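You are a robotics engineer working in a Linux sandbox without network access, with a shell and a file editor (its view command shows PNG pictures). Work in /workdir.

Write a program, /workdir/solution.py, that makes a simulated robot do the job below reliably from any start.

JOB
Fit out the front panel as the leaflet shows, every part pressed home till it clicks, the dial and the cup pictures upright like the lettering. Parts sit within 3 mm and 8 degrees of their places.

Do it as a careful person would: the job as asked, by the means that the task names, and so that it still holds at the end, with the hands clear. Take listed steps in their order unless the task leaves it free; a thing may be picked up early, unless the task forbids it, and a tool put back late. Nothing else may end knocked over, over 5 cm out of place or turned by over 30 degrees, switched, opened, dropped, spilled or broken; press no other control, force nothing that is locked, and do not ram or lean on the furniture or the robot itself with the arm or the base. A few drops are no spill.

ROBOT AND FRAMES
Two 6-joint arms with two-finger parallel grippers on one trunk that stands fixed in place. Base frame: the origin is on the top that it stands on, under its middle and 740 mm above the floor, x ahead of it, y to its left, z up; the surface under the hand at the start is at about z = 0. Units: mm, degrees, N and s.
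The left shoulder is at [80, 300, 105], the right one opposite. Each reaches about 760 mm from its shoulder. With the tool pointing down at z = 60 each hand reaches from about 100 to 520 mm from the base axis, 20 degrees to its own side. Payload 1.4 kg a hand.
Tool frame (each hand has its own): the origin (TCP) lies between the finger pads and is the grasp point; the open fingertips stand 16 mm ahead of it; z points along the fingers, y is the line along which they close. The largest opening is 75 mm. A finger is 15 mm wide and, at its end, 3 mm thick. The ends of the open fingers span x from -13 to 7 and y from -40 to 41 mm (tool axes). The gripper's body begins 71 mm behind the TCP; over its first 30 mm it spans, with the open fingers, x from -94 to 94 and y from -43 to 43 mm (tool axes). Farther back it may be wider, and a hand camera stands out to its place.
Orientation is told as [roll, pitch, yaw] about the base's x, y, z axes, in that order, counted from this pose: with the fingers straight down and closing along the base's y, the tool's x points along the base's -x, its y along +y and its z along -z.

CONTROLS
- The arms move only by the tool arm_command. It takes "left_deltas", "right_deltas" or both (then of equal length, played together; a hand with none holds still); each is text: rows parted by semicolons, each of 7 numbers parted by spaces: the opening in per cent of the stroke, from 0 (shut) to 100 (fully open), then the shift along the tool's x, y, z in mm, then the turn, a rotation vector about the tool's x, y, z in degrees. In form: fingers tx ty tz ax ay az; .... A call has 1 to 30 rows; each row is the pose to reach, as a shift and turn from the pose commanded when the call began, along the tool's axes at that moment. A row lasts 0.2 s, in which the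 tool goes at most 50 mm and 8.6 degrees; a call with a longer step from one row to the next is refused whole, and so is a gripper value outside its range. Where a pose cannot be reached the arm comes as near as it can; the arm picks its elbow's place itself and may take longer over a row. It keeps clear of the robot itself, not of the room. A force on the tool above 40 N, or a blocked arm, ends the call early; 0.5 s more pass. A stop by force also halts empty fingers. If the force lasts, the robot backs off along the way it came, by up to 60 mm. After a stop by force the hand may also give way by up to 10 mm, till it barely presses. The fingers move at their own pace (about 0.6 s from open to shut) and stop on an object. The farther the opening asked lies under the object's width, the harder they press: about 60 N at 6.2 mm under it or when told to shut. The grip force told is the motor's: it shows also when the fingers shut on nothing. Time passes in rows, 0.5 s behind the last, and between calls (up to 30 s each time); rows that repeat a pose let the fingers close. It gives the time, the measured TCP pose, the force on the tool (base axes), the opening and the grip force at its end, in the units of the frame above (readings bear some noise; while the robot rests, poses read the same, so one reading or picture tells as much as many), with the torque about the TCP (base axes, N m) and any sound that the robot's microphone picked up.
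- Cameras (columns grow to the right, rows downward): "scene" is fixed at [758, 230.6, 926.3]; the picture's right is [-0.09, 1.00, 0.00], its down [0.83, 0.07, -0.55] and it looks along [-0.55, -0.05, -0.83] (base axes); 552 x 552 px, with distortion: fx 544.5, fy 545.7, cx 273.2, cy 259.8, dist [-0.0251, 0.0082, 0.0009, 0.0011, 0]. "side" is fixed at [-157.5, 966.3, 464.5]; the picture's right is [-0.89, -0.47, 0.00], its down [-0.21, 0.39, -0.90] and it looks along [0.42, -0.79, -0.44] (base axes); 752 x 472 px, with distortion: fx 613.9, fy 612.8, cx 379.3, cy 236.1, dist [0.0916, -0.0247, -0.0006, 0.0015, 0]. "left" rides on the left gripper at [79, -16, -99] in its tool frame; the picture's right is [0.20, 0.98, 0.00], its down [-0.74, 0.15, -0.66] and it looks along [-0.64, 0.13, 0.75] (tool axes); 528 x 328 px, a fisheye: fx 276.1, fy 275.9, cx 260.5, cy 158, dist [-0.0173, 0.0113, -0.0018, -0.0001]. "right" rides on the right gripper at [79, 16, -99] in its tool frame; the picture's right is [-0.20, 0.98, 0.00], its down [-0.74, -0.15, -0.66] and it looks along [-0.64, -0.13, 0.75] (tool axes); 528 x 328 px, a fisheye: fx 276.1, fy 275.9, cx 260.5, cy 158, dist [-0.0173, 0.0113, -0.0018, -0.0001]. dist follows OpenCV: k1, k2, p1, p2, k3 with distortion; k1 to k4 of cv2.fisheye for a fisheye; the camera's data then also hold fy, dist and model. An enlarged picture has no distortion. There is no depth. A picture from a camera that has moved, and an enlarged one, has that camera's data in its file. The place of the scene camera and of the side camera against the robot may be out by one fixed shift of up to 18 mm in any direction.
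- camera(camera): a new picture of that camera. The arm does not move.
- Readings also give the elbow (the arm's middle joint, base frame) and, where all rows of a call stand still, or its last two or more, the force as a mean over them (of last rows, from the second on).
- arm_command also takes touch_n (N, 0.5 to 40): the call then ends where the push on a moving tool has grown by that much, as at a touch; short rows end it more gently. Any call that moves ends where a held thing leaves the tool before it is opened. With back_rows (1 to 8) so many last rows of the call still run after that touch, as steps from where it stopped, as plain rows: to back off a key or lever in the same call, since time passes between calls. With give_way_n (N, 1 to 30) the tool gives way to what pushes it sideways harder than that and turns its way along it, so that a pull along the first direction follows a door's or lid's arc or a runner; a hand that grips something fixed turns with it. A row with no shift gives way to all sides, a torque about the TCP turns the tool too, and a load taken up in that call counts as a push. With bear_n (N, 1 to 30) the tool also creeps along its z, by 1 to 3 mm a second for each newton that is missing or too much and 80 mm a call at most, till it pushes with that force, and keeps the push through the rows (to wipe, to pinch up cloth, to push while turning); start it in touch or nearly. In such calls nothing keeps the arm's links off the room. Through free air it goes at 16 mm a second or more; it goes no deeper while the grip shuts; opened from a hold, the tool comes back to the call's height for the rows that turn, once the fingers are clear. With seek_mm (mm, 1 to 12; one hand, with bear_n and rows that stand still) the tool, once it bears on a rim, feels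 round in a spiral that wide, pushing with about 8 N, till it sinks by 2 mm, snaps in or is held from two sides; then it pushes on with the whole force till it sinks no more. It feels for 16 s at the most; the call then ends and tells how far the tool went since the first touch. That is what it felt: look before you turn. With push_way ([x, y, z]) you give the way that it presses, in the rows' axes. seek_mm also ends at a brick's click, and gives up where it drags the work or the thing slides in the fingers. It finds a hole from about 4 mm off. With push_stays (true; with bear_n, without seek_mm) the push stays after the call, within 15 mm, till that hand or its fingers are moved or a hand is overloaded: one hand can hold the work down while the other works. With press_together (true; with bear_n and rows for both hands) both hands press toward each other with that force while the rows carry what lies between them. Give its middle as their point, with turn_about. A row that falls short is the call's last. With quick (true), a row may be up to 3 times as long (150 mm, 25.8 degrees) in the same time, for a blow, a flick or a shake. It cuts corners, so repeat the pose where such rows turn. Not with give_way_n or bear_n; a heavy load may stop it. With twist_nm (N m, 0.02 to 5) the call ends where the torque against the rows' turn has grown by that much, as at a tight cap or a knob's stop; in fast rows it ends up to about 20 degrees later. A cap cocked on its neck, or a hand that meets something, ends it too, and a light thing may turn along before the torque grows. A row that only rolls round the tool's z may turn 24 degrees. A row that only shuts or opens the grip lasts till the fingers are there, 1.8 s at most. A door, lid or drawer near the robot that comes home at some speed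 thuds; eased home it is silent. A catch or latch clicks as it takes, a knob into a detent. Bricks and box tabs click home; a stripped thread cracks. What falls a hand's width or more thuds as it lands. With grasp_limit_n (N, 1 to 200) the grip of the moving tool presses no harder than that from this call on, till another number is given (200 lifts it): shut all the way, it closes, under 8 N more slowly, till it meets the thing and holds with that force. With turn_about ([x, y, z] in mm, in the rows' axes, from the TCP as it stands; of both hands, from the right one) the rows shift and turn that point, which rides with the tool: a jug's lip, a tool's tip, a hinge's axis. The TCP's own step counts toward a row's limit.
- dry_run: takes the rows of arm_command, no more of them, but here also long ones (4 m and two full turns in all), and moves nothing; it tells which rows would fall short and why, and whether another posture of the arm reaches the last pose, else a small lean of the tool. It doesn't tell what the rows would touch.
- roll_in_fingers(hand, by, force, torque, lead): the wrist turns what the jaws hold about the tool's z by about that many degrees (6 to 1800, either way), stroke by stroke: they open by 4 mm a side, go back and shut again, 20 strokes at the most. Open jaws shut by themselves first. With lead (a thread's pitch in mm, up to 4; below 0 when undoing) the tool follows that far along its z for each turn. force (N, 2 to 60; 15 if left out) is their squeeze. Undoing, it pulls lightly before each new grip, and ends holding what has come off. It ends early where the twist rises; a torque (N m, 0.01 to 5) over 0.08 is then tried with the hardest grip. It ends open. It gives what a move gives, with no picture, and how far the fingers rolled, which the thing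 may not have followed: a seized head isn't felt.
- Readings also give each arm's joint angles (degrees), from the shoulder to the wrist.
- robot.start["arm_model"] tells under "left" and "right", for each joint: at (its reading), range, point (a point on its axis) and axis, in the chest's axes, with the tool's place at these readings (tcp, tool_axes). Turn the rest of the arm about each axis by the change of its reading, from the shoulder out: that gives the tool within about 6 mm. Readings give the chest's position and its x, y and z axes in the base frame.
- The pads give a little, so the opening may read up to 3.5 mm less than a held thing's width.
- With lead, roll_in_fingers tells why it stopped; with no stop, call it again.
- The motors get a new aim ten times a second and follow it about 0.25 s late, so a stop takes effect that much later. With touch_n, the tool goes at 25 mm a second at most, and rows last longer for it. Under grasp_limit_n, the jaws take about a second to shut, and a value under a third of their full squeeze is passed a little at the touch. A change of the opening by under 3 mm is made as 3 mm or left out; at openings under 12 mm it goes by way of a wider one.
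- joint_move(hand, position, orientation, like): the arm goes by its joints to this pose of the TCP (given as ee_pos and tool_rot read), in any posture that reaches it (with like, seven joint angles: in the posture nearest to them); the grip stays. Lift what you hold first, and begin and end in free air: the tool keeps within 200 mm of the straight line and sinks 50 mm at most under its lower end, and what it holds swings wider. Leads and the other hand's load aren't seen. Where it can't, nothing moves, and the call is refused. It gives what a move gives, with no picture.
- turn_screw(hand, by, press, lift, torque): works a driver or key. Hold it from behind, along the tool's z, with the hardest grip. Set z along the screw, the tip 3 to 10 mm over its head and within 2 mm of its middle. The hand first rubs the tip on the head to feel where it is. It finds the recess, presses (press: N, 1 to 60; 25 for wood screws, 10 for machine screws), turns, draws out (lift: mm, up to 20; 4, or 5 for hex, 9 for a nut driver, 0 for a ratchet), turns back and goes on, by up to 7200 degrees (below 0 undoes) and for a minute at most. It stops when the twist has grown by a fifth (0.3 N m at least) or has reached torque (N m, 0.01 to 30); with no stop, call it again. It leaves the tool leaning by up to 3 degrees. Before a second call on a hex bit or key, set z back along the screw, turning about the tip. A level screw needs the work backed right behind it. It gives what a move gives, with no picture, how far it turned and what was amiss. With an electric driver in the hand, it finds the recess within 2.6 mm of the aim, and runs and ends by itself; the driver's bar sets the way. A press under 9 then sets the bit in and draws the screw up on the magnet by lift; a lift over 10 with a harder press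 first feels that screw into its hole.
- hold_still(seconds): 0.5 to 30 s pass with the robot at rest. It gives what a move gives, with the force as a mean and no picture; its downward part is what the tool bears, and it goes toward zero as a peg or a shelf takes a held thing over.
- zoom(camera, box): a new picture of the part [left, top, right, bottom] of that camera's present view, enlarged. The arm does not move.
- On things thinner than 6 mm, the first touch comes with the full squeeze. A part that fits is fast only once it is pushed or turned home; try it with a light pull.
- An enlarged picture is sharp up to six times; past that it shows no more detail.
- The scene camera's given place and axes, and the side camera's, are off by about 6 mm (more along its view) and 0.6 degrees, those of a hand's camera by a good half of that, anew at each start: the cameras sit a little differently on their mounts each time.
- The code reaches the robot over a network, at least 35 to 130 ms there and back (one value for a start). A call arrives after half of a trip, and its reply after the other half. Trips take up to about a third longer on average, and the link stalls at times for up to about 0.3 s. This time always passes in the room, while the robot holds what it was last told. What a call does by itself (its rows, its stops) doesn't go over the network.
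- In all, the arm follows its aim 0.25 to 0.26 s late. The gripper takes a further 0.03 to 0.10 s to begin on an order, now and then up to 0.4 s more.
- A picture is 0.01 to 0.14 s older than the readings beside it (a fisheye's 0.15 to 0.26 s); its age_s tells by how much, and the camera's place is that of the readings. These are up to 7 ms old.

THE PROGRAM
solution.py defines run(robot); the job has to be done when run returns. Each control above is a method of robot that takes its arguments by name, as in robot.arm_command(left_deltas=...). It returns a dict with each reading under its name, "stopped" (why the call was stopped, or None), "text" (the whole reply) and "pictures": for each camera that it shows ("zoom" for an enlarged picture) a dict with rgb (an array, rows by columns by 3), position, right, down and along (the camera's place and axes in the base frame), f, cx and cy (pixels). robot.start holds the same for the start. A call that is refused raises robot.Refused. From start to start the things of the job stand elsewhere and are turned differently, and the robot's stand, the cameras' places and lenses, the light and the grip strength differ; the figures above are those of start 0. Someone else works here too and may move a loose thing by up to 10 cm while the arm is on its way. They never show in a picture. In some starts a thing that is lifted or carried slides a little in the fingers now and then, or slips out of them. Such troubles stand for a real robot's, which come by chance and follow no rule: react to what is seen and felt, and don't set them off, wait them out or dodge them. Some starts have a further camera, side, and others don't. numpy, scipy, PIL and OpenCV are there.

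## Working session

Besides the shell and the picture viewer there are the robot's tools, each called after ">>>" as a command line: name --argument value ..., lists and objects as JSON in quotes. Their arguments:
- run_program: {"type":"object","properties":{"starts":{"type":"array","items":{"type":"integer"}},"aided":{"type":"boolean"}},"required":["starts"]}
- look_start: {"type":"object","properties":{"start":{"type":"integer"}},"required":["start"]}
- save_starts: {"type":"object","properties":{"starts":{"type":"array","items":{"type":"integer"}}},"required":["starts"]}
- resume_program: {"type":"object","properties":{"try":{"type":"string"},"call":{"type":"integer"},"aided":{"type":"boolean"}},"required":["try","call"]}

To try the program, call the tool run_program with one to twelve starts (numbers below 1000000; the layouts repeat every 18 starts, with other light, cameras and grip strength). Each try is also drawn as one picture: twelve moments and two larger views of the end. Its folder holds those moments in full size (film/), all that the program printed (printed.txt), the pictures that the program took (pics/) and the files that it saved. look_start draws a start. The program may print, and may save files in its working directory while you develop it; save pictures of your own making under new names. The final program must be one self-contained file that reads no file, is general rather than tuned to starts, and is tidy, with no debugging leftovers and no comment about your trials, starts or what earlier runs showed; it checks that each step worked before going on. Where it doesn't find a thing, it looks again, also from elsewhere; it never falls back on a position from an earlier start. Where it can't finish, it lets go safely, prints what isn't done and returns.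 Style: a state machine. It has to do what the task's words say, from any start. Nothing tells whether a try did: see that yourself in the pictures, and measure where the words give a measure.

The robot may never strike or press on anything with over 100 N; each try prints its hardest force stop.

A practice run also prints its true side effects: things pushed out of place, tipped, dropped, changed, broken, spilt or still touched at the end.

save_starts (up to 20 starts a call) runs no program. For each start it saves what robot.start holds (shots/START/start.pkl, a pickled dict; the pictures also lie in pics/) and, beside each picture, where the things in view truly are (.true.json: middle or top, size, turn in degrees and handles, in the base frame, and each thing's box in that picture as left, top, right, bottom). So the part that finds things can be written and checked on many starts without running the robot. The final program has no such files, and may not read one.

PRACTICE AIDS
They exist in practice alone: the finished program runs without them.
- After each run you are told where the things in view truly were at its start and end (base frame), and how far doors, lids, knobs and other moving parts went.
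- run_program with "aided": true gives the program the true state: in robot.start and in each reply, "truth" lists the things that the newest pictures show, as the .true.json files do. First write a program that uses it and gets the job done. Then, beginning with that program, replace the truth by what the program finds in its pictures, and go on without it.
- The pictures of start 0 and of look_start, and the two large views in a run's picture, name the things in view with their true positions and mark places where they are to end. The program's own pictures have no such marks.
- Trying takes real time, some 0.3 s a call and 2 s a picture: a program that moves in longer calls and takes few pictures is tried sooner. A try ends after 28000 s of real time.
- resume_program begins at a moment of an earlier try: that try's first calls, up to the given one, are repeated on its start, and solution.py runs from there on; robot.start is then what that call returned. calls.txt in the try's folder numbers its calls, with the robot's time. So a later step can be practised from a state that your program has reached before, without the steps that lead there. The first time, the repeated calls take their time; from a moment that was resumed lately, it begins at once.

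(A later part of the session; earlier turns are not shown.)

View /workdir/pics/g.png

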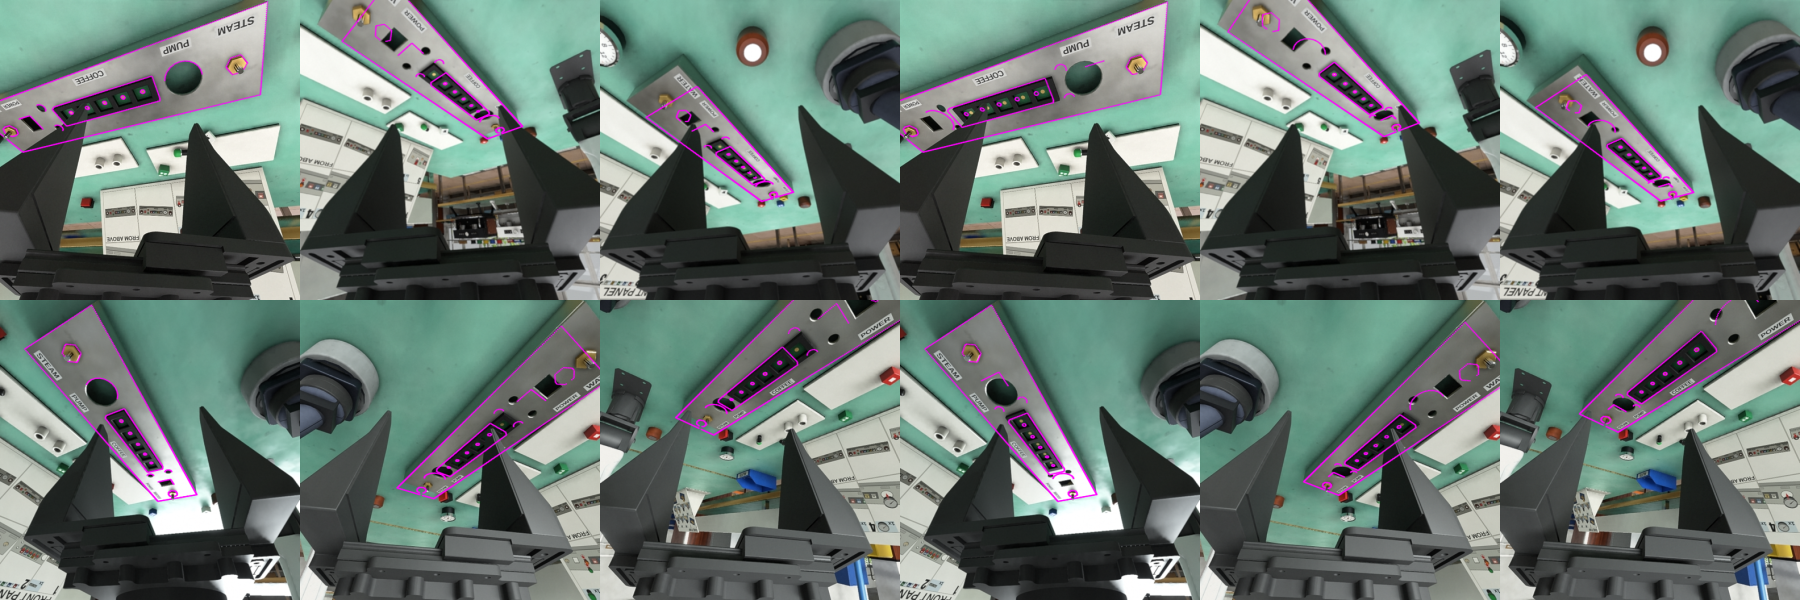

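```bash
cd /workdir && wc -l src/*.py dev/*.py
```

```text
    99 src/a_geom.py
   111 src/b_kin.py
    36 src/c_camera.py
   169 src/d_shape.py
   102 src/e_models.py
   141 src/f_fit.py
   217 src/g_arm.py
    98 src/h_parts.py
    61 src/i_terrain.py
   165 src/j_plan.py
   142 src/k_survey.py
   114 src/m_bench.py
    34 dev/an_err.py
    26 dev/arm0.py
     7 dev/build.py
    29 dev/bundle.py
    33 dev/cal_caps.py
    26 dev/cal_fing.py
    31 dev/cal_panel.py
    14 dev/cal_panel2.py
    12 dev/cal_panel3.py
    46 dev/cal_parts.py
    37 dev/data.py
    13 dev/grid.py
    10 dev/lib.py
    19 dev/record.py
    19 dev/replay.py
     7 dev/truth.py
    35 dev/vis.py
    26 dev/x1.py
    30 dev/x2.py
    45 dev/x3.py
    37 dev/x4.py
    97 dev/x5.py
    17 dev/x6.py
     9 dev/x7.py
    24 dev/x8.py
    47 dev/xlib.py
  2185 total
```

```bash
cd /workdir && cat src/a_geom.py src/b_kin.py src/c_camera.py src/d_shape.py
```

```text
import functools
import math
import numpy as np
import cv2
from scipy import ndimage, optimize

# --------------------------------------------------------------------------- geometry
EX, EY, EZ = np.eye(3)
TOOL_DOWN = np.diag([-1.0, 1.0, -1.0])


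def unit(v):
    return v / max(float(np.linalg.norm(v)), 1e-12)


def rot(vec):
    """Rotation matrix of a rotation vector in degrees."""
    return cv2.Rodrigues(np.radians(np.asarray(vec, float)))[0]


def rotvec(R):
    """Rotation vector in degrees of a rotation matrix."""
    return np.degrees(cv2.Rodrigues(np.ascontiguousarray(R, float))[0].ravel())


def angle(R):
    return math.degrees(math.acos(min(1.0, max(-1.0, (R[0, 0] + R[1, 1] + R[2, 2] - 1) / 2))))


def between(a, b):
    return math.degrees(math.acos(min(1.0, max(-1.0, float(unit(a) @ unit(b))))))


def align(a, b):
    """The shortest rotation that takes direction a to direction b."""
    axis = np.cross(a, b)
    if np.linalg.norm(axis) < 1e-9:
        axis = np.cross(a, EX if abs(unit(a)[0]) < 0.9 else EY)
    return rot(unit(axis) * between(a, b))


def wrap(a):
    return (a + 180.0) % 360.0 - 180.0


def pose(R=np.eye(3), p=(0.0, 0.0, 0.0)):
    T = np.eye(4)
    T[:3, :3] = R
    T[:3, 3] = p
    return T


def shift(x, y, z):
    return pose(p=(x, y, z))


def turn(x, y, z):
    return pose(rot((x, y, z)))


def inv(T):
    return pose(T[:3, :3].T, -T[:3, :3].T @ T[:3, 3])


def apply(T, pts):
    return np.asarray(pts, float) @ T[:3, :3].T + T[:3, 3]


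def apply_each(stack, point):
    return stack[..., :3, :3] @ np.asarray(point, float) + stack[..., :3, 3]


def raised(T, dz):
    return shift(0, 0, dz) @ T


def blend(A, B, s):
    return pose(A[:3, :3] @ rot(rotvec(A[:3, :3].T @ B[:3, :3]) * s), A[:3, 3] + (B[:3, 3] - A[:3, 3]) * s)


def apart(A, B):
    """Distance in mm and degrees between two poses."""
    return float(np.linalg.norm(A[:3, 3] - B[:3, 3])), angle(A[:3, :3].T @ B[:3, :3])


def from_rpy(rpy):
    return rot((0, 0, rpy[2])) @ rot((0, rpy[1], 0)) @ rot((rpy[0], 0, 0)) @ TOOL_DOWN


def to_rpy(R):
    M = R @ TOOL_DOWN
    return [math.degrees(math.atan2(M[2, 1], M[2, 2])), math.degrees(math.asin(min(1.0, max(-1.0, -M[2, 0])))),
            math.degrees(math.atan2(M[1, 0], M[0, 0]))]


def orthonormal(M):
    U, _, Vt = np.linalg.svd(M)
    return U @ Vt

# --------------------------------------------------------------------------- kinematics
class Kinematics:
    """One arm: a turning base, three pitch joints, a sideways wrist joint and the roll.

    Its six angles q are the azimuth, the three pitches, the sideways lean and the roll, in degrees;
    they differ from the robot's joint readings only by signs and offsets.
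    """
    MOVING = [0, 1, 3, 4, 5, 6]
    MASSES = [0.0, 1.47, 0.98, 0.87, 0.0, 0.9]

    def __init__(self, model, chest):
        pts = np.array(model["point"], float)[self.MOVING] + chest
        axes = np.array(model["axis"], float)[self.MOVING]
        at = np.array(model["at"], float)[self.MOVING]
        tool = pose(orthonormal(np.array(model["tool_axes"], float).T), np.array(model["tcp"]) + chest)
        self.base = np.array([pts[0, 0], pts[0, 1], pts[1, 2]])
        n = unit(axes[1])
        out = np.cross(n, EZ)
        wrist = pts[5] + axes[5] * ((pts[4] - pts[5]) @ axes[5])
        links = [pts[2] - pts[1], pts[3] - pts[2], wrist - pts[3]]
        self.reach_out = float((pts[1] - self.base) @ out)
        self.lengths = [math.hypot(v @ out, v[2]) for v in links]
        pitch = [math.degrees(math.atan2(v @ out, v[2])) % 360 for v in links]
        pitch[0] = wrap(pitch[0])
        self.tip = -apply(inv(tool), wrist)
        frame = rot((0, 0, math.degrees(math.atan2(out[1], out[0])))) @ rot((0, pitch[2], 0))
        lean, roll = self._wrist(frame.T @ tool[:3, :3])
        q = np.array([math.degrees(math.atan2(out[1], out[0])), pitch[0], pitch[1] - pitch[0], pitch[2] - pitch[1], lean, roll])
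        self.sign = np.sign([axes[0] @ EZ, axes[1] @ n, axes[2] @ n, axes[3] @ n, axes[4] @ frame[:, 0], axes[5] @ tool[:3, 2]])
        self.offset = q - self.sign * at
        limits = np.array(model["range"], float)[self.MOVING] * self.sign[:, None] + self.offset[:, None]
        self.low, self.high = limits.min(1), limits.max(1)

    @staticmethod
    def _wrist(M):
        return math.degrees(math.atan2(-M[1, 2], M[2, 2])), math.degrees(math.atan2(-M[0, 1], M[0, 0]))

    def from_reading(self, angles):
        return self.sign * np.array(angles, float)[self.MOVING] + self.offset

    def to_reading(self, q):
        angles = np.zeros(7)
        angles[self.MOVING] = (q - self.offset) * self.sign
        return angles

    def chain(self, q):
        """The tool's pose, with a point on each joint's axis and that axis."""
        ca, sa = math.cos(math.radians(q[0])), math.sin(math.radians(q[0]))
        out, n = np.array([ca, sa, 0.0]), np.array([-sa, ca, 0.0])
        pts, pitch = [self.base, self.base + self.reach_out * out], 0.0
        for k in range(3):
            pitch += math.radians(q[k + 1])
            along = out * math.sin(pitch) + EZ * math.cos(pitch)
            pts.append(pts[-1] + self.lengths[k] * along)
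        x = out * math.cos(pitch) - EZ * math.sin(pitch)
        cb, sb = math.cos(math.radians(q[4])), math.sin(math.radians(q[4]))
        cr, sr = math.cos(math.radians(q[5])), math.sin(math.radians(q[5]))
        y, z = n * cb + along * sb, along * cb - n * sb
        R = np.array([x * cr + y * sr, y * cr - x * sr, z]).T
        return pose(R, pts[-1] + R @ self.tip), np.array(pts + [pts[-1]]), np.array([EZ, n, n, n, x, z])

    def fk(self, q):
        return self.chain(q)[0]

    def jacobian(self, q, point):
        """The shift in mm of a point of the tool and its turn in degrees (base axes) for one degree of each joint."""
        T, pts, axes = self.chain(q)
        return np.vstack([np.cross(axes, apply(T, point) - pts).T * math.radians(1), axes.T])

    def torques(self, q, point, force):
        """The torques in N m with which a point of the tool exerts a force."""
        return force @ self.jacobian(q, point)[:3] / math.radians(1000)

    def links(self, q):
        """For a stack of angles: the middles of balls that cover the elbow, the forearm, the wrist and its motor."""
        a = np.radians(q)
        out = np.stack([np.cos(a[:, 0]), np.sin(a[:, 0]), np.zeros(len(a))], -1)[:, None]
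        pitch = np.cumsum(a[:, 1:4], 1)[..., None]
        joints = self.base + self.reach_out * out + np.cumsum((out * np.sin(pitch) + EZ * np.cos(pitch)) * np.array(self.lengths)[:, None], 1)
        forearm = joints[:, :1] + (joints[:, 1:2] - joints[:, :1]) * np.array([0.3, 0.55, 0.8])[:, None]
        return np.concatenate([joints, forearm, joints[:, 2:] - 64 * (out * np.cos(pitch[:, 2:]) - EZ * np.sin(pitch[:, 2:]))], 1)

    def loads(self, q):
        """The torque in N m that the arm's own weight puts on each joint."""
        T, pts, axes = self.chain(q)
        centres = np.array([pts[0], (pts[1] + pts[2]) / 2, (pts[2] + pts[3]) / 2, (pts[3] + pts[4]) / 2, pts[4], apply(T, (-40, 0, -105))])
        arms = ((centres[None] - pts[:, None]) * np.triu(np.tile(self.MASSES, (6, 1)))[..., None]).sum(1)
        return (axes * np.cross(arms, -0.00981 * EZ)).sum(1)

    def ik(self, T):
        """The elbow-up angles for one tool pose or a stack of them; nan where the arm is too short."""
        R = T[..., :3, :3]
        w = T[..., :3, 3] - R @ self.tip - self.base
        radius, azimuth = np.hypot(w[..., 0], w[..., 1]), np.arctan2(w[..., 1], w[..., 0])
        ca, sa = np.cos(azimuth)[..., None], np.sin(azimuth)[..., None]
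        out, across, up = ca * R[..., 0, :] + sa * R[..., 1, :], ca * R[..., 1, :] - sa * R[..., 0, :], R[..., 2, :]
        pitch = np.arctan2(out[..., 2], up[..., 2]) % (2 * math.pi)
        sp, cp = np.sin(pitch), np.cos(pitch)
        a, b, c = self.lengths
        u, v = radius - self.reach_out - c * sp, w[..., 2] - c * cp
        bend = (u * u + v * v - a * a - b * b) / (2 * a * b)
        elbow = np.arccos(np.where((np.abs(bend) < 1) & (radius > 40), bend, np.nan))
        shoulder = np.arctan2(u, v) - np.arctan2(b * np.sin(elbow), a + b * bend)
        lean = np.arctan2(-across[..., 2], out[..., 2] * sp + up[..., 2] * cp)
        roll = np.arctan2(up[..., 1] * sp - out[..., 1] * cp, out[..., 0] * cp - up[..., 0] * sp)
        return np.degrees(np.stack([azimuth, shoulder, elbow, pitch - shoulder - elbow, lean, roll], -1))

    def slack(self, q):
        """Degrees to the nearest end of a joint, the stretched elbow included; below 0 out of reach."""
        room = np.minimum(np.minimum(q - self.low, self.high - q).min(-1), (q[..., 2] - 12) / 2)
        return np.nan_to_num(room, nan=-99.0)
# --------------------------------------------------------------------------- pictures
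class View:
    """A picture with its camera: T is the camera's pose (x right, y down, z along the view)."""

    def __init__(self, data):
        self.rgb = data["rgb"]
        self.h, self.w = self.rgb.shape[:2]
        self.T = pose(orthonormal(np.array([data["right"], data["down"], data["along"]], float).T), data["position"])
        self.f = np.array([data["f"], data.get("fy", data["f"])], float)
        self.c = np.array([data["cx"], data["cy"]], float)
        self.dist = None if data.get("dist") is None else np.array(data["dist"], float)
        self.fisheye = data.get("model") == "fisheye"

    def pixels(self, pts):
        """Pixels of points given in the camera's frame."""
        pts = np.asarray(pts, float)
        xy = pts[..., :2] / np.maximum(pts[..., 2:], 1e-3)
        if self.dist is not None:
            r2 = (xy ** 2).sum(-1, keepdims=True)
            k = self.dist
            if self.fisheye:
                t = np.arctan(np.sqrt(r2))
                xy = xy * t * (1 + k[0] * t ** 2 + k[1] * t ** 4 + k[2] * t ** 6 + k[3] * t ** 8) / np.sqrt(r2 + 1e-12)
            else:
                r2 = np.minimum(r2, 1.5)
                xy = xy * (1 + k[0] * r2 + k[1] * r2 ** 2)
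        return xy * self.f + self.c

    def rays(self, uv):
        """Directions in the camera's frame for pixels of an enlarged picture."""
        xy = (np.asarray(uv, float) - self.c) / self.f
        return np.concatenate([xy, np.ones(xy.shape[:-1] + (1,))], -1)

    def inside(self, uv, border=0.0):
        return (uv[..., 0] >= border) & (uv[..., 0] <= self.w - 1 - border) & (uv[..., 1] >= border) & (uv[..., 1] <= self.h - 1 - border)

# --------------------------------------------------------------------------- colours
# Each tone is a stretch in the plane of log(red/green) and log(blue/green), from shade to full light,
# with its tolerance and its range of log brightness, once the bench's mat is balanced to MAT.
MAT = np.array([102.0, 150.0, 132.0])
TONES = {
    "mat": ((-0.28, -0.12), (-0.45, -0.14), 0.13, 4.1, 6.0),
    "white": ((-0.10, -0.08), (0.03, -0.04), 0.12, 4.5, 6.0),
    "steel": ((-0.05, -0.06), (0.05, -0.04), 0.12, 4.1, 6.0),
    "black": ((-0.10, -0.05), (0.03, -0.02), 0.25, 0.0, 4.2),
    "dark": ((-0.10, -0.05), (0.10, -0.10), 0.22, 0.0, 4.8),
    "chrome": ((0.00, 0.00), (0.01, 0.00), 99.0, 0.0, 9.0),
    "yellow": ((0.05, -0.80), (0.20, -1.40), 0.20, 4.0, 6.0),
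    "gold": ((0.10, -0.45), (0.30, -0.80), 0.22, 4.0, 6.0),
    "green": ((-0.65, -0.36), (-1.10, -0.62), 0.19, 3.6, 6.0),
    "lime": ((-0.62, -0.46), (-1.10, -0.75), 0.19, 3.8, 6.0),
    "blue": ((-0.45, 0.33), (-0.65, 0.70), 0.25, 3.8, 6.0),
    "red": ((0.65, -0.10), (1.50, -0.12), 0.20, 4.0, 6.0),
    "orange": ((0.45, -0.60), (0.75, -1.05), 0.21, 4.3, 6.0),
    "brown": ((0.05, -0.20), (0.68, -0.36), 0.15, 3.5, 5.05),
}
TONE_NAMES = list(TONES)
TONE_TABLE = np.array([[*a, *b, tol, lo, hi] for a, b, tol, lo, hi in TONES.values()], np.float32)


def colour_features(rgb):
    logs = np.log(rgb + np.float32(12))
    return logs[..., 0] - logs[..., 1], logs[..., 2] - logs[..., 1], np.maximum(np.maximum(logs[..., 0], logs[..., 1]), logs[..., 2])


def likeness(features, tone):
    """From 0 to 1, how well colours match a tone (a name, or indices that broadcast against them)."""
    u, v, light = features
    u0, v0, u1, v1, tol, lo, hi = np.moveaxis(TONE_TABLE[TONE_NAMES.index(tone) if isinstance(tone, str) else tone], -1, 0)
    du, dv = u1 - u0, v1 - v0
    s = np.clip(((u - u0) * du + (v - v0) * dv) / (du * du + dv * dv), 0, 1)
    d2 = ((u - u0 - s * du) ** 2 + (v - v0 - s * dv) ** 2) / (tol * tol)
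    return np.clip(np.minimum(light - lo, hi - light) * 2.5 + 0.5, 0, 1) / (1 + d2 * d2)


def mat_gain(rgb, previous=None):
    """Gains that bring the mat in this picture to MAT; the previous ones where little of it shows."""
    x = rgb[::3, ::3].reshape(-1, 3).astype(np.float32) + 1
    mat = (x[:, 1] > 1.15 * x[:, 0]) & (x[:, 1] < 2 * x[:, 0]) & (x[:, 1] > 0.97 * x[:, 2]) & (x[:, 2] > 0.7 * x[:, 1]) & (x[:, 1] > 60)
    if mat.mean() < (0.01 if previous is None else 0.15):
        return np.ones(3, np.float32) if previous is None else previous
    return (MAT / np.median(x[mat], 0)).astype(np.float32)


# --------------------------------------------------------------------------- shapes
def rect(w, d, z, x=0.0, y=0.0):
    return np.array([[x + w / 2, y - d / 2, z], [x + w / 2, y + d / 2, z], [x - w / 2, y + d / 2, z], [x - w / 2, y - d / 2, z]])


def circle(dia, z, x=0.0, y=0.0, n=24):
    a = np.arange(n) * 2 * math.pi / n
    return np.stack([x + dia / 2 * np.cos(a), y + dia / 2 * np.sin(a), np.full(n, float(z))], 1)


def lathe(profile, n=24):
    return [circle(dia, z, n=n) for dia, z in profile]


def flat(points, z):
    return np.array([[x, y, z] for x, y in points], float)


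def bevelled(w, d, z, c):
    return np.array([[sx * (w / 2 - a * c), sy * (d / 2 - (1 - a) * c), z]
                     for sx, sy, order in ((1, -1, (1, 0)), (1, 1, (0, 1)), (-1, 1, (1, 0)), (-1, -1, (0, 1))) for a in order])


class Solid:
    """A convex body lofted through rings of points, which run anticlockwise and rise."""

    def __init__(self, tone, rings, outlined=True, opaque=True):
        rings = np.array(rings, float)
        k, n = rings.shape[:2]
        self.tone, self.outlined, self.opaque, self.verts = TONE_NAMES.index(tone), outlined, opaque, rings.reshape(-1, 3)
        faces = [[r * n + i, r * n + (i + 1) % n, (r + 1) * n + (i + 1) % n, (r + 1) * n + i] for r in range(k - 1) for i in range(n)]
        faces += [list(range(n))[::-1], list(range((k - 1) * n, k * n))]
        self.normals = np.array([unit(np.cross(self.verts[f], np.roll(self.verts[f], -1, 0)).sum(0)) for f in faces])
        self.offsets = (self.normals @ self.verts.T).max(1)
        owner = {(f[i], f[(i + 1) % len(f)]): j for j, f in enumerate(faces) for i in range(len(f))}
        self.edges = np.array([(a, b, j, owner[b, a]) for (a, b), j in owner.items()])
        self.centre = (self.verts.min(0) + self.verts.max(0)) / 2
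        self.radius = float(np.linalg.norm(self.verts - self.centre, axis=1).max())

    def entry(self, eye, rays, grow):
        """Where each ray from the eye enters, as a share of its length; inf for a miss."""
        rate = self.normals @ rays.T
        t = (self.offsets + grow - self.normals @ eye)[:, None] / np.where(np.abs(rate) < 1e-9, 1e-9, rate)
        enter, leave = np.where(rate <= -1e-9, t, 0.0).max(0), np.where(rate > -1e-9, t, np.inf).min(0)
        return np.where(enter < leave, enter, np.inf)


class Mark:
    """A line on a face that looks up the shape's z; its tone lies to the left of it."""

    def __init__(self, tone, pts, closed=True, near_side=False):
        pts = np.array(pts, float)
        self.tone, self.closed, self.near_side = TONE_NAMES.index(tone), closed, near_side
        self.a, self.b = (pts, np.roll(pts, -1, 0)) if closed else (pts[:-1], pts[1:])


class Shape:
    """Solids and the marks on them."""

    def __init__(self, solids, marks=()):
        self.solids, self.marks = [s for s in solids if s.opaque], list(marks)
        self.verts = np.vstack([s.verts for s in solids])
        self.radius = float(np.linalg.norm(self.verts, axis=1).max())
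        a, b, tone, left, right, rim = [], [], [], [], [], []
        for s in solids:
            if s.outlined:
                a.append(s.verts[s.edges[:, 0]]), b.append(s.verts[s.edges[:, 1]])
                left.append(s.normals[s.edges[:, 2]]), right.append(s.normals[s.edges[:, 3]])
                tone.append(np.full(len(s.edges), s.tone)), rim.append(np.zeros(len(s.edges), bool))
        for m in self.marks:
            up = np.tile(EZ, (len(m.a), 1))
            a.append(m.a), b.append(m.b), left.append(up), right.append(np.cross(m.b - m.a, EZ) if m.near_side else -up)
            tone.append(np.full(len(m.a), m.tone)), rim.append(np.ones(len(m.a), bool))
        self.a, self.b, self.tone, self.left, self.right, self.marked = (np.concatenate(x) for x in (a, b, tone, left, right, rim))

    def first_hit(self, eye, pts, grow=0.0):
        """The share of the way to each point at which the shape is met, and the tone there (-1 for none)."""
        share, tone, rays = np.full(len(pts), np.inf), np.full(len(pts), -1), pts - eye
        to = np.array([s.centre for s in self.solids]) - eye
        off = (to ** 2).sum(1)[:, None] - (to @ rays.T) ** 2 / np.einsum("ij,ij->i", rays, rays)
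        for solid, distance in zip(self.solids, off):
            k = np.nonzero(distance < (solid.radius + 2 * abs(grow)) ** 2)[0]
            if len(k):
                entry = solid.entry(eye, rays[k], grow)
                tone[k[entry < share[k]]] = solid.tone
                share[k] = np.minimum(share[k], entry)
        return share, tone

    def paint(self, eye, pts):
        """The tone that shows on the way to each point, closed marks included (-1 for none)."""
        share, tone = self.first_hit(eye, pts)
        for m in self.marks:
            if m.closed and eye[2] > m.a[0, 2]:
                at = eye + (pts - eye) * ((m.a[0, 2] - eye[2]) / np.minimum(pts[:, 2:] - eye[2], -1e-6))
                side = (m.b - m.a)[:, 0] * (at[:, 1:2] - m.a[:, 1]) - (m.b - m.a)[:, 1] * (at[:, :1] - m.a[:, 0])
                tone[(side > 0).all(1)] = m.tone
                tone[(side < 0).all(1)] = TONE_NAMES.index("chrome")
        return tone

    def outline(self, eye, step):
        """Points about a step apart on the edges that show from the eye: their edges and shares along them."""
        view = eye - self.a
        shown = np.nonzero(((view * self.left).sum(1) > 0) & ((view * self.right).sum(1) <= 0))[0]
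        ends = np.cumsum(np.linalg.norm(self.b[shown] - self.a[shown], axis=1))
        along = np.arange(step / 2, ends[-1], step) if len(shown) else np.zeros(0)
        k = np.searchsorted(ends, along)
        starts = np.concatenate([[0.0], ends])[k]
        edge, share = shown[k], (along - starts) / (ends[k] - starts)
        pts, tangent = self.on_edges(edge, share)
        if len(self.solids) > 1:
            away = np.cross(tangent, eye - pts)
            beside = pts + 0.8 * away / np.maximum(np.linalg.norm(away, axis=1, keepdims=True), 1e-9)
            keep = self.first_hit(eye, pts, -0.25)[0] > 1
            keep &= self.marked[edge] | (self.first_hit(eye, beside)[1] != self.tone[edge])
            edge, share = edge[keep], share[keep]
        return edge, share

    def on_edges(self, edge, share):
        d = self.b[edge] - self.a[edge]
        return self.a[edge] + d * share[:, None], d / np.linalg.norm(d, axis=1, keepdims=True)
```

```bash
cd /workdir && cat src/e_models.py src/f_fit.py
```

```text
# --------------------------------------------------------------------------- the parts, the panel and the hand
def cup(x, half, foot, top):
    """The outlines of a cup picture: its body without the handle, and its saucer."""
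    return [[(x - foot, -3.9), (x + foot, -3.9), (x + half, top), (x - half, top)],
            [(x - half, -5.9), (x + half, -5.9), (x + half, -4.8), (x - half, -4.8)]]


CAP_PICTURES = {
    "white": ("black", cup(-0.45, 4.6, 2.7, 1.4)),
    "yellow": ("black", cup(-0.45, 4.6, 2.7, 5.4)),
    "green": ("white", cup(-4.75, 2.95, 1.75, 1.4) + cup(3.85, 2.95, 1.75, 1.4)),
    "blue": ("white", cup(-4.75, 2.95, 1.75, 5.4) + cup(3.85, 2.95, 1.75, 5.4)),
    "red": ("white", [[(-3.8, -3.8), (3.8, -3.8), (3.8, 3.8), (-3.8, 3.8)]]),
}


def cap_shape(colour):
    ink, outlines = CAP_PICTURES[colour]
    rings = [bevelled(20.4, 18.4, -8.5, 0.01), bevelled(22, 20, -7.7, 0.8), bevelled(22, 20, 7.7, 0.8), bevelled(20.4, 18.4, 8.5, 0.01)]
    return Shape([Solid(colour, rings)], [Mark(ink, flat(o, 8.5)) for o in outlines])


def gauge_shape():
    def needle(*points):
        return Mark("red", flat(points, 15.9) @ rot((0, 0, 225)).T, closed=False)
    return Shape([Solid("black", lathe([(42.8, -17.5), (45.8, -16), (45.8, 4.6)], 16)),
                  Solid("chrome", lathe([(54, 4.6), (54, 15.3), (51.7, 16.9)], 32), opaque=False),
                  Solid("chrome", lathe([(54, 4.6), (54, 13.6)], 16), outlined=False)],
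                 [Mark("white", circle(47.2, 14.6, n=32)), needle((3, -0.7), (16, -0.35)), needle((16, 0.35), (3, 0.7)),
                  needle((-3, 0.9), (-6.2, 0.9), (-6.2, -0.9), (-3, -0.9))])


def lens_shape(tone):
    return Shape([Solid("black", lathe([(9, -17), (11.5, -15.5), (11.5, 3)], 16)),
                  Solid("chrome", lathe([(18, 3), (18, 4.8)], 16), outlined=False),
                  Solid(tone, lathe([(16.5, 4.8), (16.5, 14.2), (11.9, 16.3), (5, 17)], 16))])


def rocker_shape():
    def paddle(side):
        foot = rect(21, 14, 7.5, 0, 7 * side)
        return Solid("red", [foot, np.array([[x, y, 14 + 2.5 * abs(y) / 14] for x, y, _ in foot])])
    flange = [bevelled(24.5, 32.5, 3.5, 0.01), bevelled(27, 35, 4.75, 1.25), bevelled(27, 35, 6.25, 1.25), bevelled(24.5, 32.5, 7.5, 0.01)]
    return Shape([Solid("black", [rect(19, 27, -16.5), rect(21.4, 29.4, -15.3), rect(21.4, 29.4, 3.5)]),
                  Solid("black", flange), paddle(1), paddle(-1)])


def knob_shape():
    return Shape([Solid("brown", lathe([(41.8, -14), (42, 8.5), (33, 13)], 32))], [Mark("brown", circle(21.7, 14)[::-1])])


@functools.lru_cache(None)
def finger_shape(opening):
    """Both fingers and the plate that carries them, in the tool's frame."""
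    def ring(side, z):
        front, rear = np.interp(z, [-62, 10.3, 16], [9.4, 8.2, 7.1]), np.interp(z, [-62, -50.4, 5.3, 16], [-70, -61, -15, -4])
        inner, outer = np.interp(z, [-50.4, -12, 16], [2.7, 0.7, -0.2]), np.interp(z, [-50.4, -12, 16], [21.9, 6.3, 2.0])
        return rect(front - rear, outer - inner, z, (front + rear) / 2, side * (opening + inner + outer) / 2)
    solids = [Solid("dark", [rect(100, 130, z, -44) for z in (-100, -62)], outlined=False)]
    for side in (-1, 1):
        solids += [Solid("dark", [ring(side, z) for z in (-62, -50.4)], outlined=False),
                   Solid("dark", [ring(side, z) for z in (-50.4, -12)]), Solid("dark", [ring(side, z) for z in (-12, 5.3, 10.3, 16)])]
    return Shape(solids)


PANEL_TOP, BOARD_TOP = 34.0, 8.0
SOCKET_X = [-67.0, -36.0, -5.0, 26.0, 57.0]


def panel_shape():
    """The bare panel: the origin is the middle of its top, x runs along the lettering."""
    solids = [Solid("steel", [rect(439.8, 109.1, z) for z in (-PANEL_TOP, 0)], outlined=False),
              Solid("black", [rect(164, 35.7, z, -5) for z in (0, 6.7)], opaque=False)]
    solids += [Solid("black", [rect(8, 21, z, -82.5 + 31 * k) for z in (0, 6.7)], outlined=False) for k in range(6)]
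    marks = [Mark("steel", rect(439.8, 109.1, 0)), Mark("steel", circle(49.1, 0, -125)[::-1], near_side=True),
             Mark("steel", rect(24.1, 32.45, 0, 141.8)[::-1], near_side=True)]
    marks += [Mark("gold", circle(6.1, 0.1, x, n=12)) for x in SOCKET_X]
    for side in (-1, 1):
        marks.append(Mark("steel", circle(14.8, 0, 100, 22 * side, 16)[::-1], near_side=True))
        solids += [Solid("gold", [circle(22.5, z, 190 * side, n=6) for z in (0, 5.3)]),
                   Solid("steel", [circle(7, z, 190 * side, n=8) for z in (5.3, 20)], outlined=False),
                   Solid("black", [rect(164, 7.35, z, -5, 14.2 * side) for z in (0, 6.7)], outlined=False)]
    return Shape(solids, marks)


PANEL = panel_shape()


def stand_shape(bases):
    """The mast at the origin and the feet of the arms."""
    solids = [Solid("dark", lathe([(116, 0), (116, 45), (84, 125)], 12)), Solid("dark", lathe([(70, 0), (70, 900)], 12))]
    for x, y, _ in bases:
        solids += [Solid("dark", [rect(80, 210, z, x, y) for z in (0, 10)]), Solid("dark", [circle(110, z, x, y, 12) for z in (0, 190)])]
    return Shape(solids)


def leaflet_shape():
    """The leaflet on its stand: the origin is the middle of its foot, y points to the back."""
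    return Shape([Solid("white", [rect(424, 196, 0, 0, 97), rect(424, 8, 268, 0, 138)])])


LEAFLET = leaflet_shape()
# --------------------------------------------------------------------------- fitting shapes to pictures
class Shot(View):
    """An enlarged picture of a hand's camera, with balanced colours. Its pose follows what is learnt about the arm."""

    def __init__(self, data, arm):
        super().__init__(data)
        self.arm, self.q, self.width, self.gain = arm, arm.q, arm.width, mat_gain(self.rgb, arm.gain)
        self.image = self.rgb.astype(np.float32) * self.gain
        self._blurred, self._features = {}, None

    @property
    def pose(self):
        return self.arm.tool(self.q) @ self.arm.mount

    def hand(self, grow=1.0):
        return finger_shape(round(self.width * 2) / 2), inv(self.arm.mount), grow

    def blurred(self, level):
        if level not in self._blurred:
            self._blurred[level] = cv2.GaussianBlur(self.image, (0, 0), 0.7 * level)
        return self._blurred[level]

    def tone_map(self, tone):
        if self._features is None:
            self._features = colour_features(self.blurred(1))
        return likeness(self._features, tone)

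    def coarse_rays(self):
        return self.rays(np.dstack(np.meshgrid(np.arange(1.5, self.w, 4), np.arange(1.5, self.h, 4))))

    def covered(self, screens):
        """Which of the coarse rays meet these shapes, each given with its pose in the camera's frame and a margin."""
        rays = self.coarse_rays() * 2000
        hit = np.zeros(rays.shape[:2], bool)
        for shape, T, grow in screens:
            hit[~hit] = shape.first_hit(inv(T)[:3, 3], apply(inv(T), rays[~hit]), grow)[0] < 1
        return hit

    def sample(self, uv, level=1):
        uv = np.asarray(uv, np.float32)
        flat = uv.reshape(-1, uv.shape[-2], 2)
        return cv2.remap(self.blurred(level), flat[..., 0], flat[..., 1], cv2.INTER_LINEAR, borderMode=cv2.BORDER_REPLICATE).reshape(uv.shape[:-1] + (3,))


class Matches:
    """Points on a shape's edges and where the picture shows those edges, within reach pixels of them."""

    def __init__(self, shot, shape, T, reach, step, screens=()):
        self.shot, eye = shot, inv(T)[:3, 3]
        edge, share = shape.outline(eye, step)
        pts, tangent = shape.on_edges(edge, share)
        cam = apply(T, pts)
        uv = shot.pixels(cam)
        d = shot.pixels(cam + 0.1 * tangent @ T[:3, :3].T) - uv
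        length = np.linalg.norm(d, axis=1)
        keep = shot.inside(uv, 4) & (cam[:, 2] > 15) & (length * cam[:, 2] > 0.02 * shot.f[0])
        for screen, S, grow in screens:
            index = np.nonzero(keep)[0]
            keep[index] = screen.first_hit(inv(S)[:3, 3], apply(inv(S), cam[index]), grow)[0] > 1
        self.edge, self.share, self.pts, uv = edge[keep], share[keep], pts[keep], uv[keep]
        self.normal = np.stack([d[keep, 1], -d[keep, 0]], 1) / length[keep, None]
        self.target, self.weight = uv, np.zeros(len(uv))
        if len(uv):
            self._search(uv, shape.tone[self.edge], reach)

    def _search(self, uv, tone, reach):
        level = 1 if reach <= 12 else 2 if reach <= 30 else 3
        n = int(math.ceil(reach / level)) + 3
        t = np.arange(-n, n + 1) * float(level)
        rgb = self.shot.sample(uv[:, None] + t[None, :, None] * self.normal[:, None], level)
        slope = np.linalg.norm(rgb[:, 2:] - rgb[:, :-2], axis=2)
        like = likeness(colour_features(rgb), tone[:, None])
        inner, outer, mid = np.maximum(like[:, 6:], like[:, 5:-1]), np.minimum(like[:, :-6], like[:, 1:-5]), slope[:, 2:-2]
        outer *= (tone != TONE_NAMES.index("chrome"))[:, None]
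        peak = (mid >= slope[:, 1:-3]) & (mid >= slope[:, 3:-1])
        quality = peak * mid ** 2 / (mid ** 2 + 15.0 ** 2) * (0.05 + 0.95 * inner) * (1 - 0.7 * outer)
        k = (quality * np.exp(-0.5 * (t[3:-3] / reach) ** 2) * mid ** 0.25).argmax(1)
        rows = np.arange(len(uv))
        a, b, c = slope[rows, k + 1], slope[rows, k + 2], slope[rows, k + 3]
        offset = t[k + 3] + level * np.clip(0.5 * (a - c) / np.minimum(a - 2 * b + c, -1e-6), -0.5, 0.5)
        self.target, self.weight = uv + offset[:, None] * self.normal, quality[rows, k]

    def residuals(self, T):
        """Pixels by which the points miss their edges, and how these change with a shift and turn in the shape's axes."""
        cam = apply(T, self.pts)
        g = self.normal * self.shot.f / cam[:, 2:]
        g = np.column_stack([g, -(g * cam[:, :2]).sum(1) / cam[:, 2]]) @ T[:3, :3]
        return ((self.shot.pixels(cam) - self.target) * self.normal).sum(1), np.hstack([g, np.cross(self.pts, g) * math.radians(1)])


def nudged(T, step):
    return T @ pose(rot(step[3:]), step[:3])


def step_between(A, B):
    """The step by which A is nudged to B."""
    D = inv(A) @ B
    return np.concatenate([D[:3, 3], rotvec(D[:3, :3])])


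def offset_from(T, T0, frame=np.eye(3)):
    """Shift and turn of T from T0, along the axes of the given frame."""
    return np.concatenate([(T[:3, 3] - T0[:3, 3]) @ frame, rotvec(T[:3, :3] @ T0[:3, :3].T) @ frame])


def near(T0, sigma, frame=np.eye(3)):
    """A prior for fit: the pose lies within these standard deviations of T0."""
    return lambda T: offset_from(T, T0, frame) / np.asarray(sigma, float)


class Fit:
    """A shape's pose T in the frame of a camera, fitted to one or more pictures that it took from one place.

    support is the share of the shape's visible edges that the pictures bear out, count their number.
    """

    def __init__(self, shots, shape, T, prior, reaches, step, screens=()):
        self.T, self.support, self.count, self.cov = T, 0.0, 0, np.eye(6) * 1e4
        for reach in reaches:
            self.matches = [m for m in (Matches(s, shape, self.T, reach, step, screens) for s in shots) if len(m.pts)]
            if sum(len(m.pts) for m in self.matches) < 8:
                return
            for _ in range(3):
                self._improve(prior, reach)
        r = np.concatenate([m.residuals(self.T)[0] for m in self.matches])
        w = np.concatenate([m.weight for m in self.matches])
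        self.count, self.support = len(r), float(np.mean(np.minimum(1.0, w / 0.5) * np.exp(-0.5 * (r / 1.2) ** 2)))

    @property
    def merit(self):
        return self.support * self.count / (self.count + 30.0)

    def _improve(self, prior, reach):
        r, J = (np.concatenate(x) for x in zip(*[m.residuals(self.T) for m in self.matches]))
        scale = max(0.6, reach / 3.5)
        w = np.concatenate([m.weight for m in self.matches]) / (1 + (r / scale) ** 2) ** 2 / (2 * scale) ** 2
        p = prior(self.T)
        Jp = np.array([(prior(nudged(self.T, 0.01 * e)) - p) / 0.01 for e in np.eye(6)]).T
        self.cov = np.linalg.inv(J.T @ (J * w[:, None]) + Jp.T @ Jp + 1e-6 * np.eye(6))
        self.T = nudged(self.T, -self.cov @ (J.T @ (w * r) + Jp.T @ p))
```

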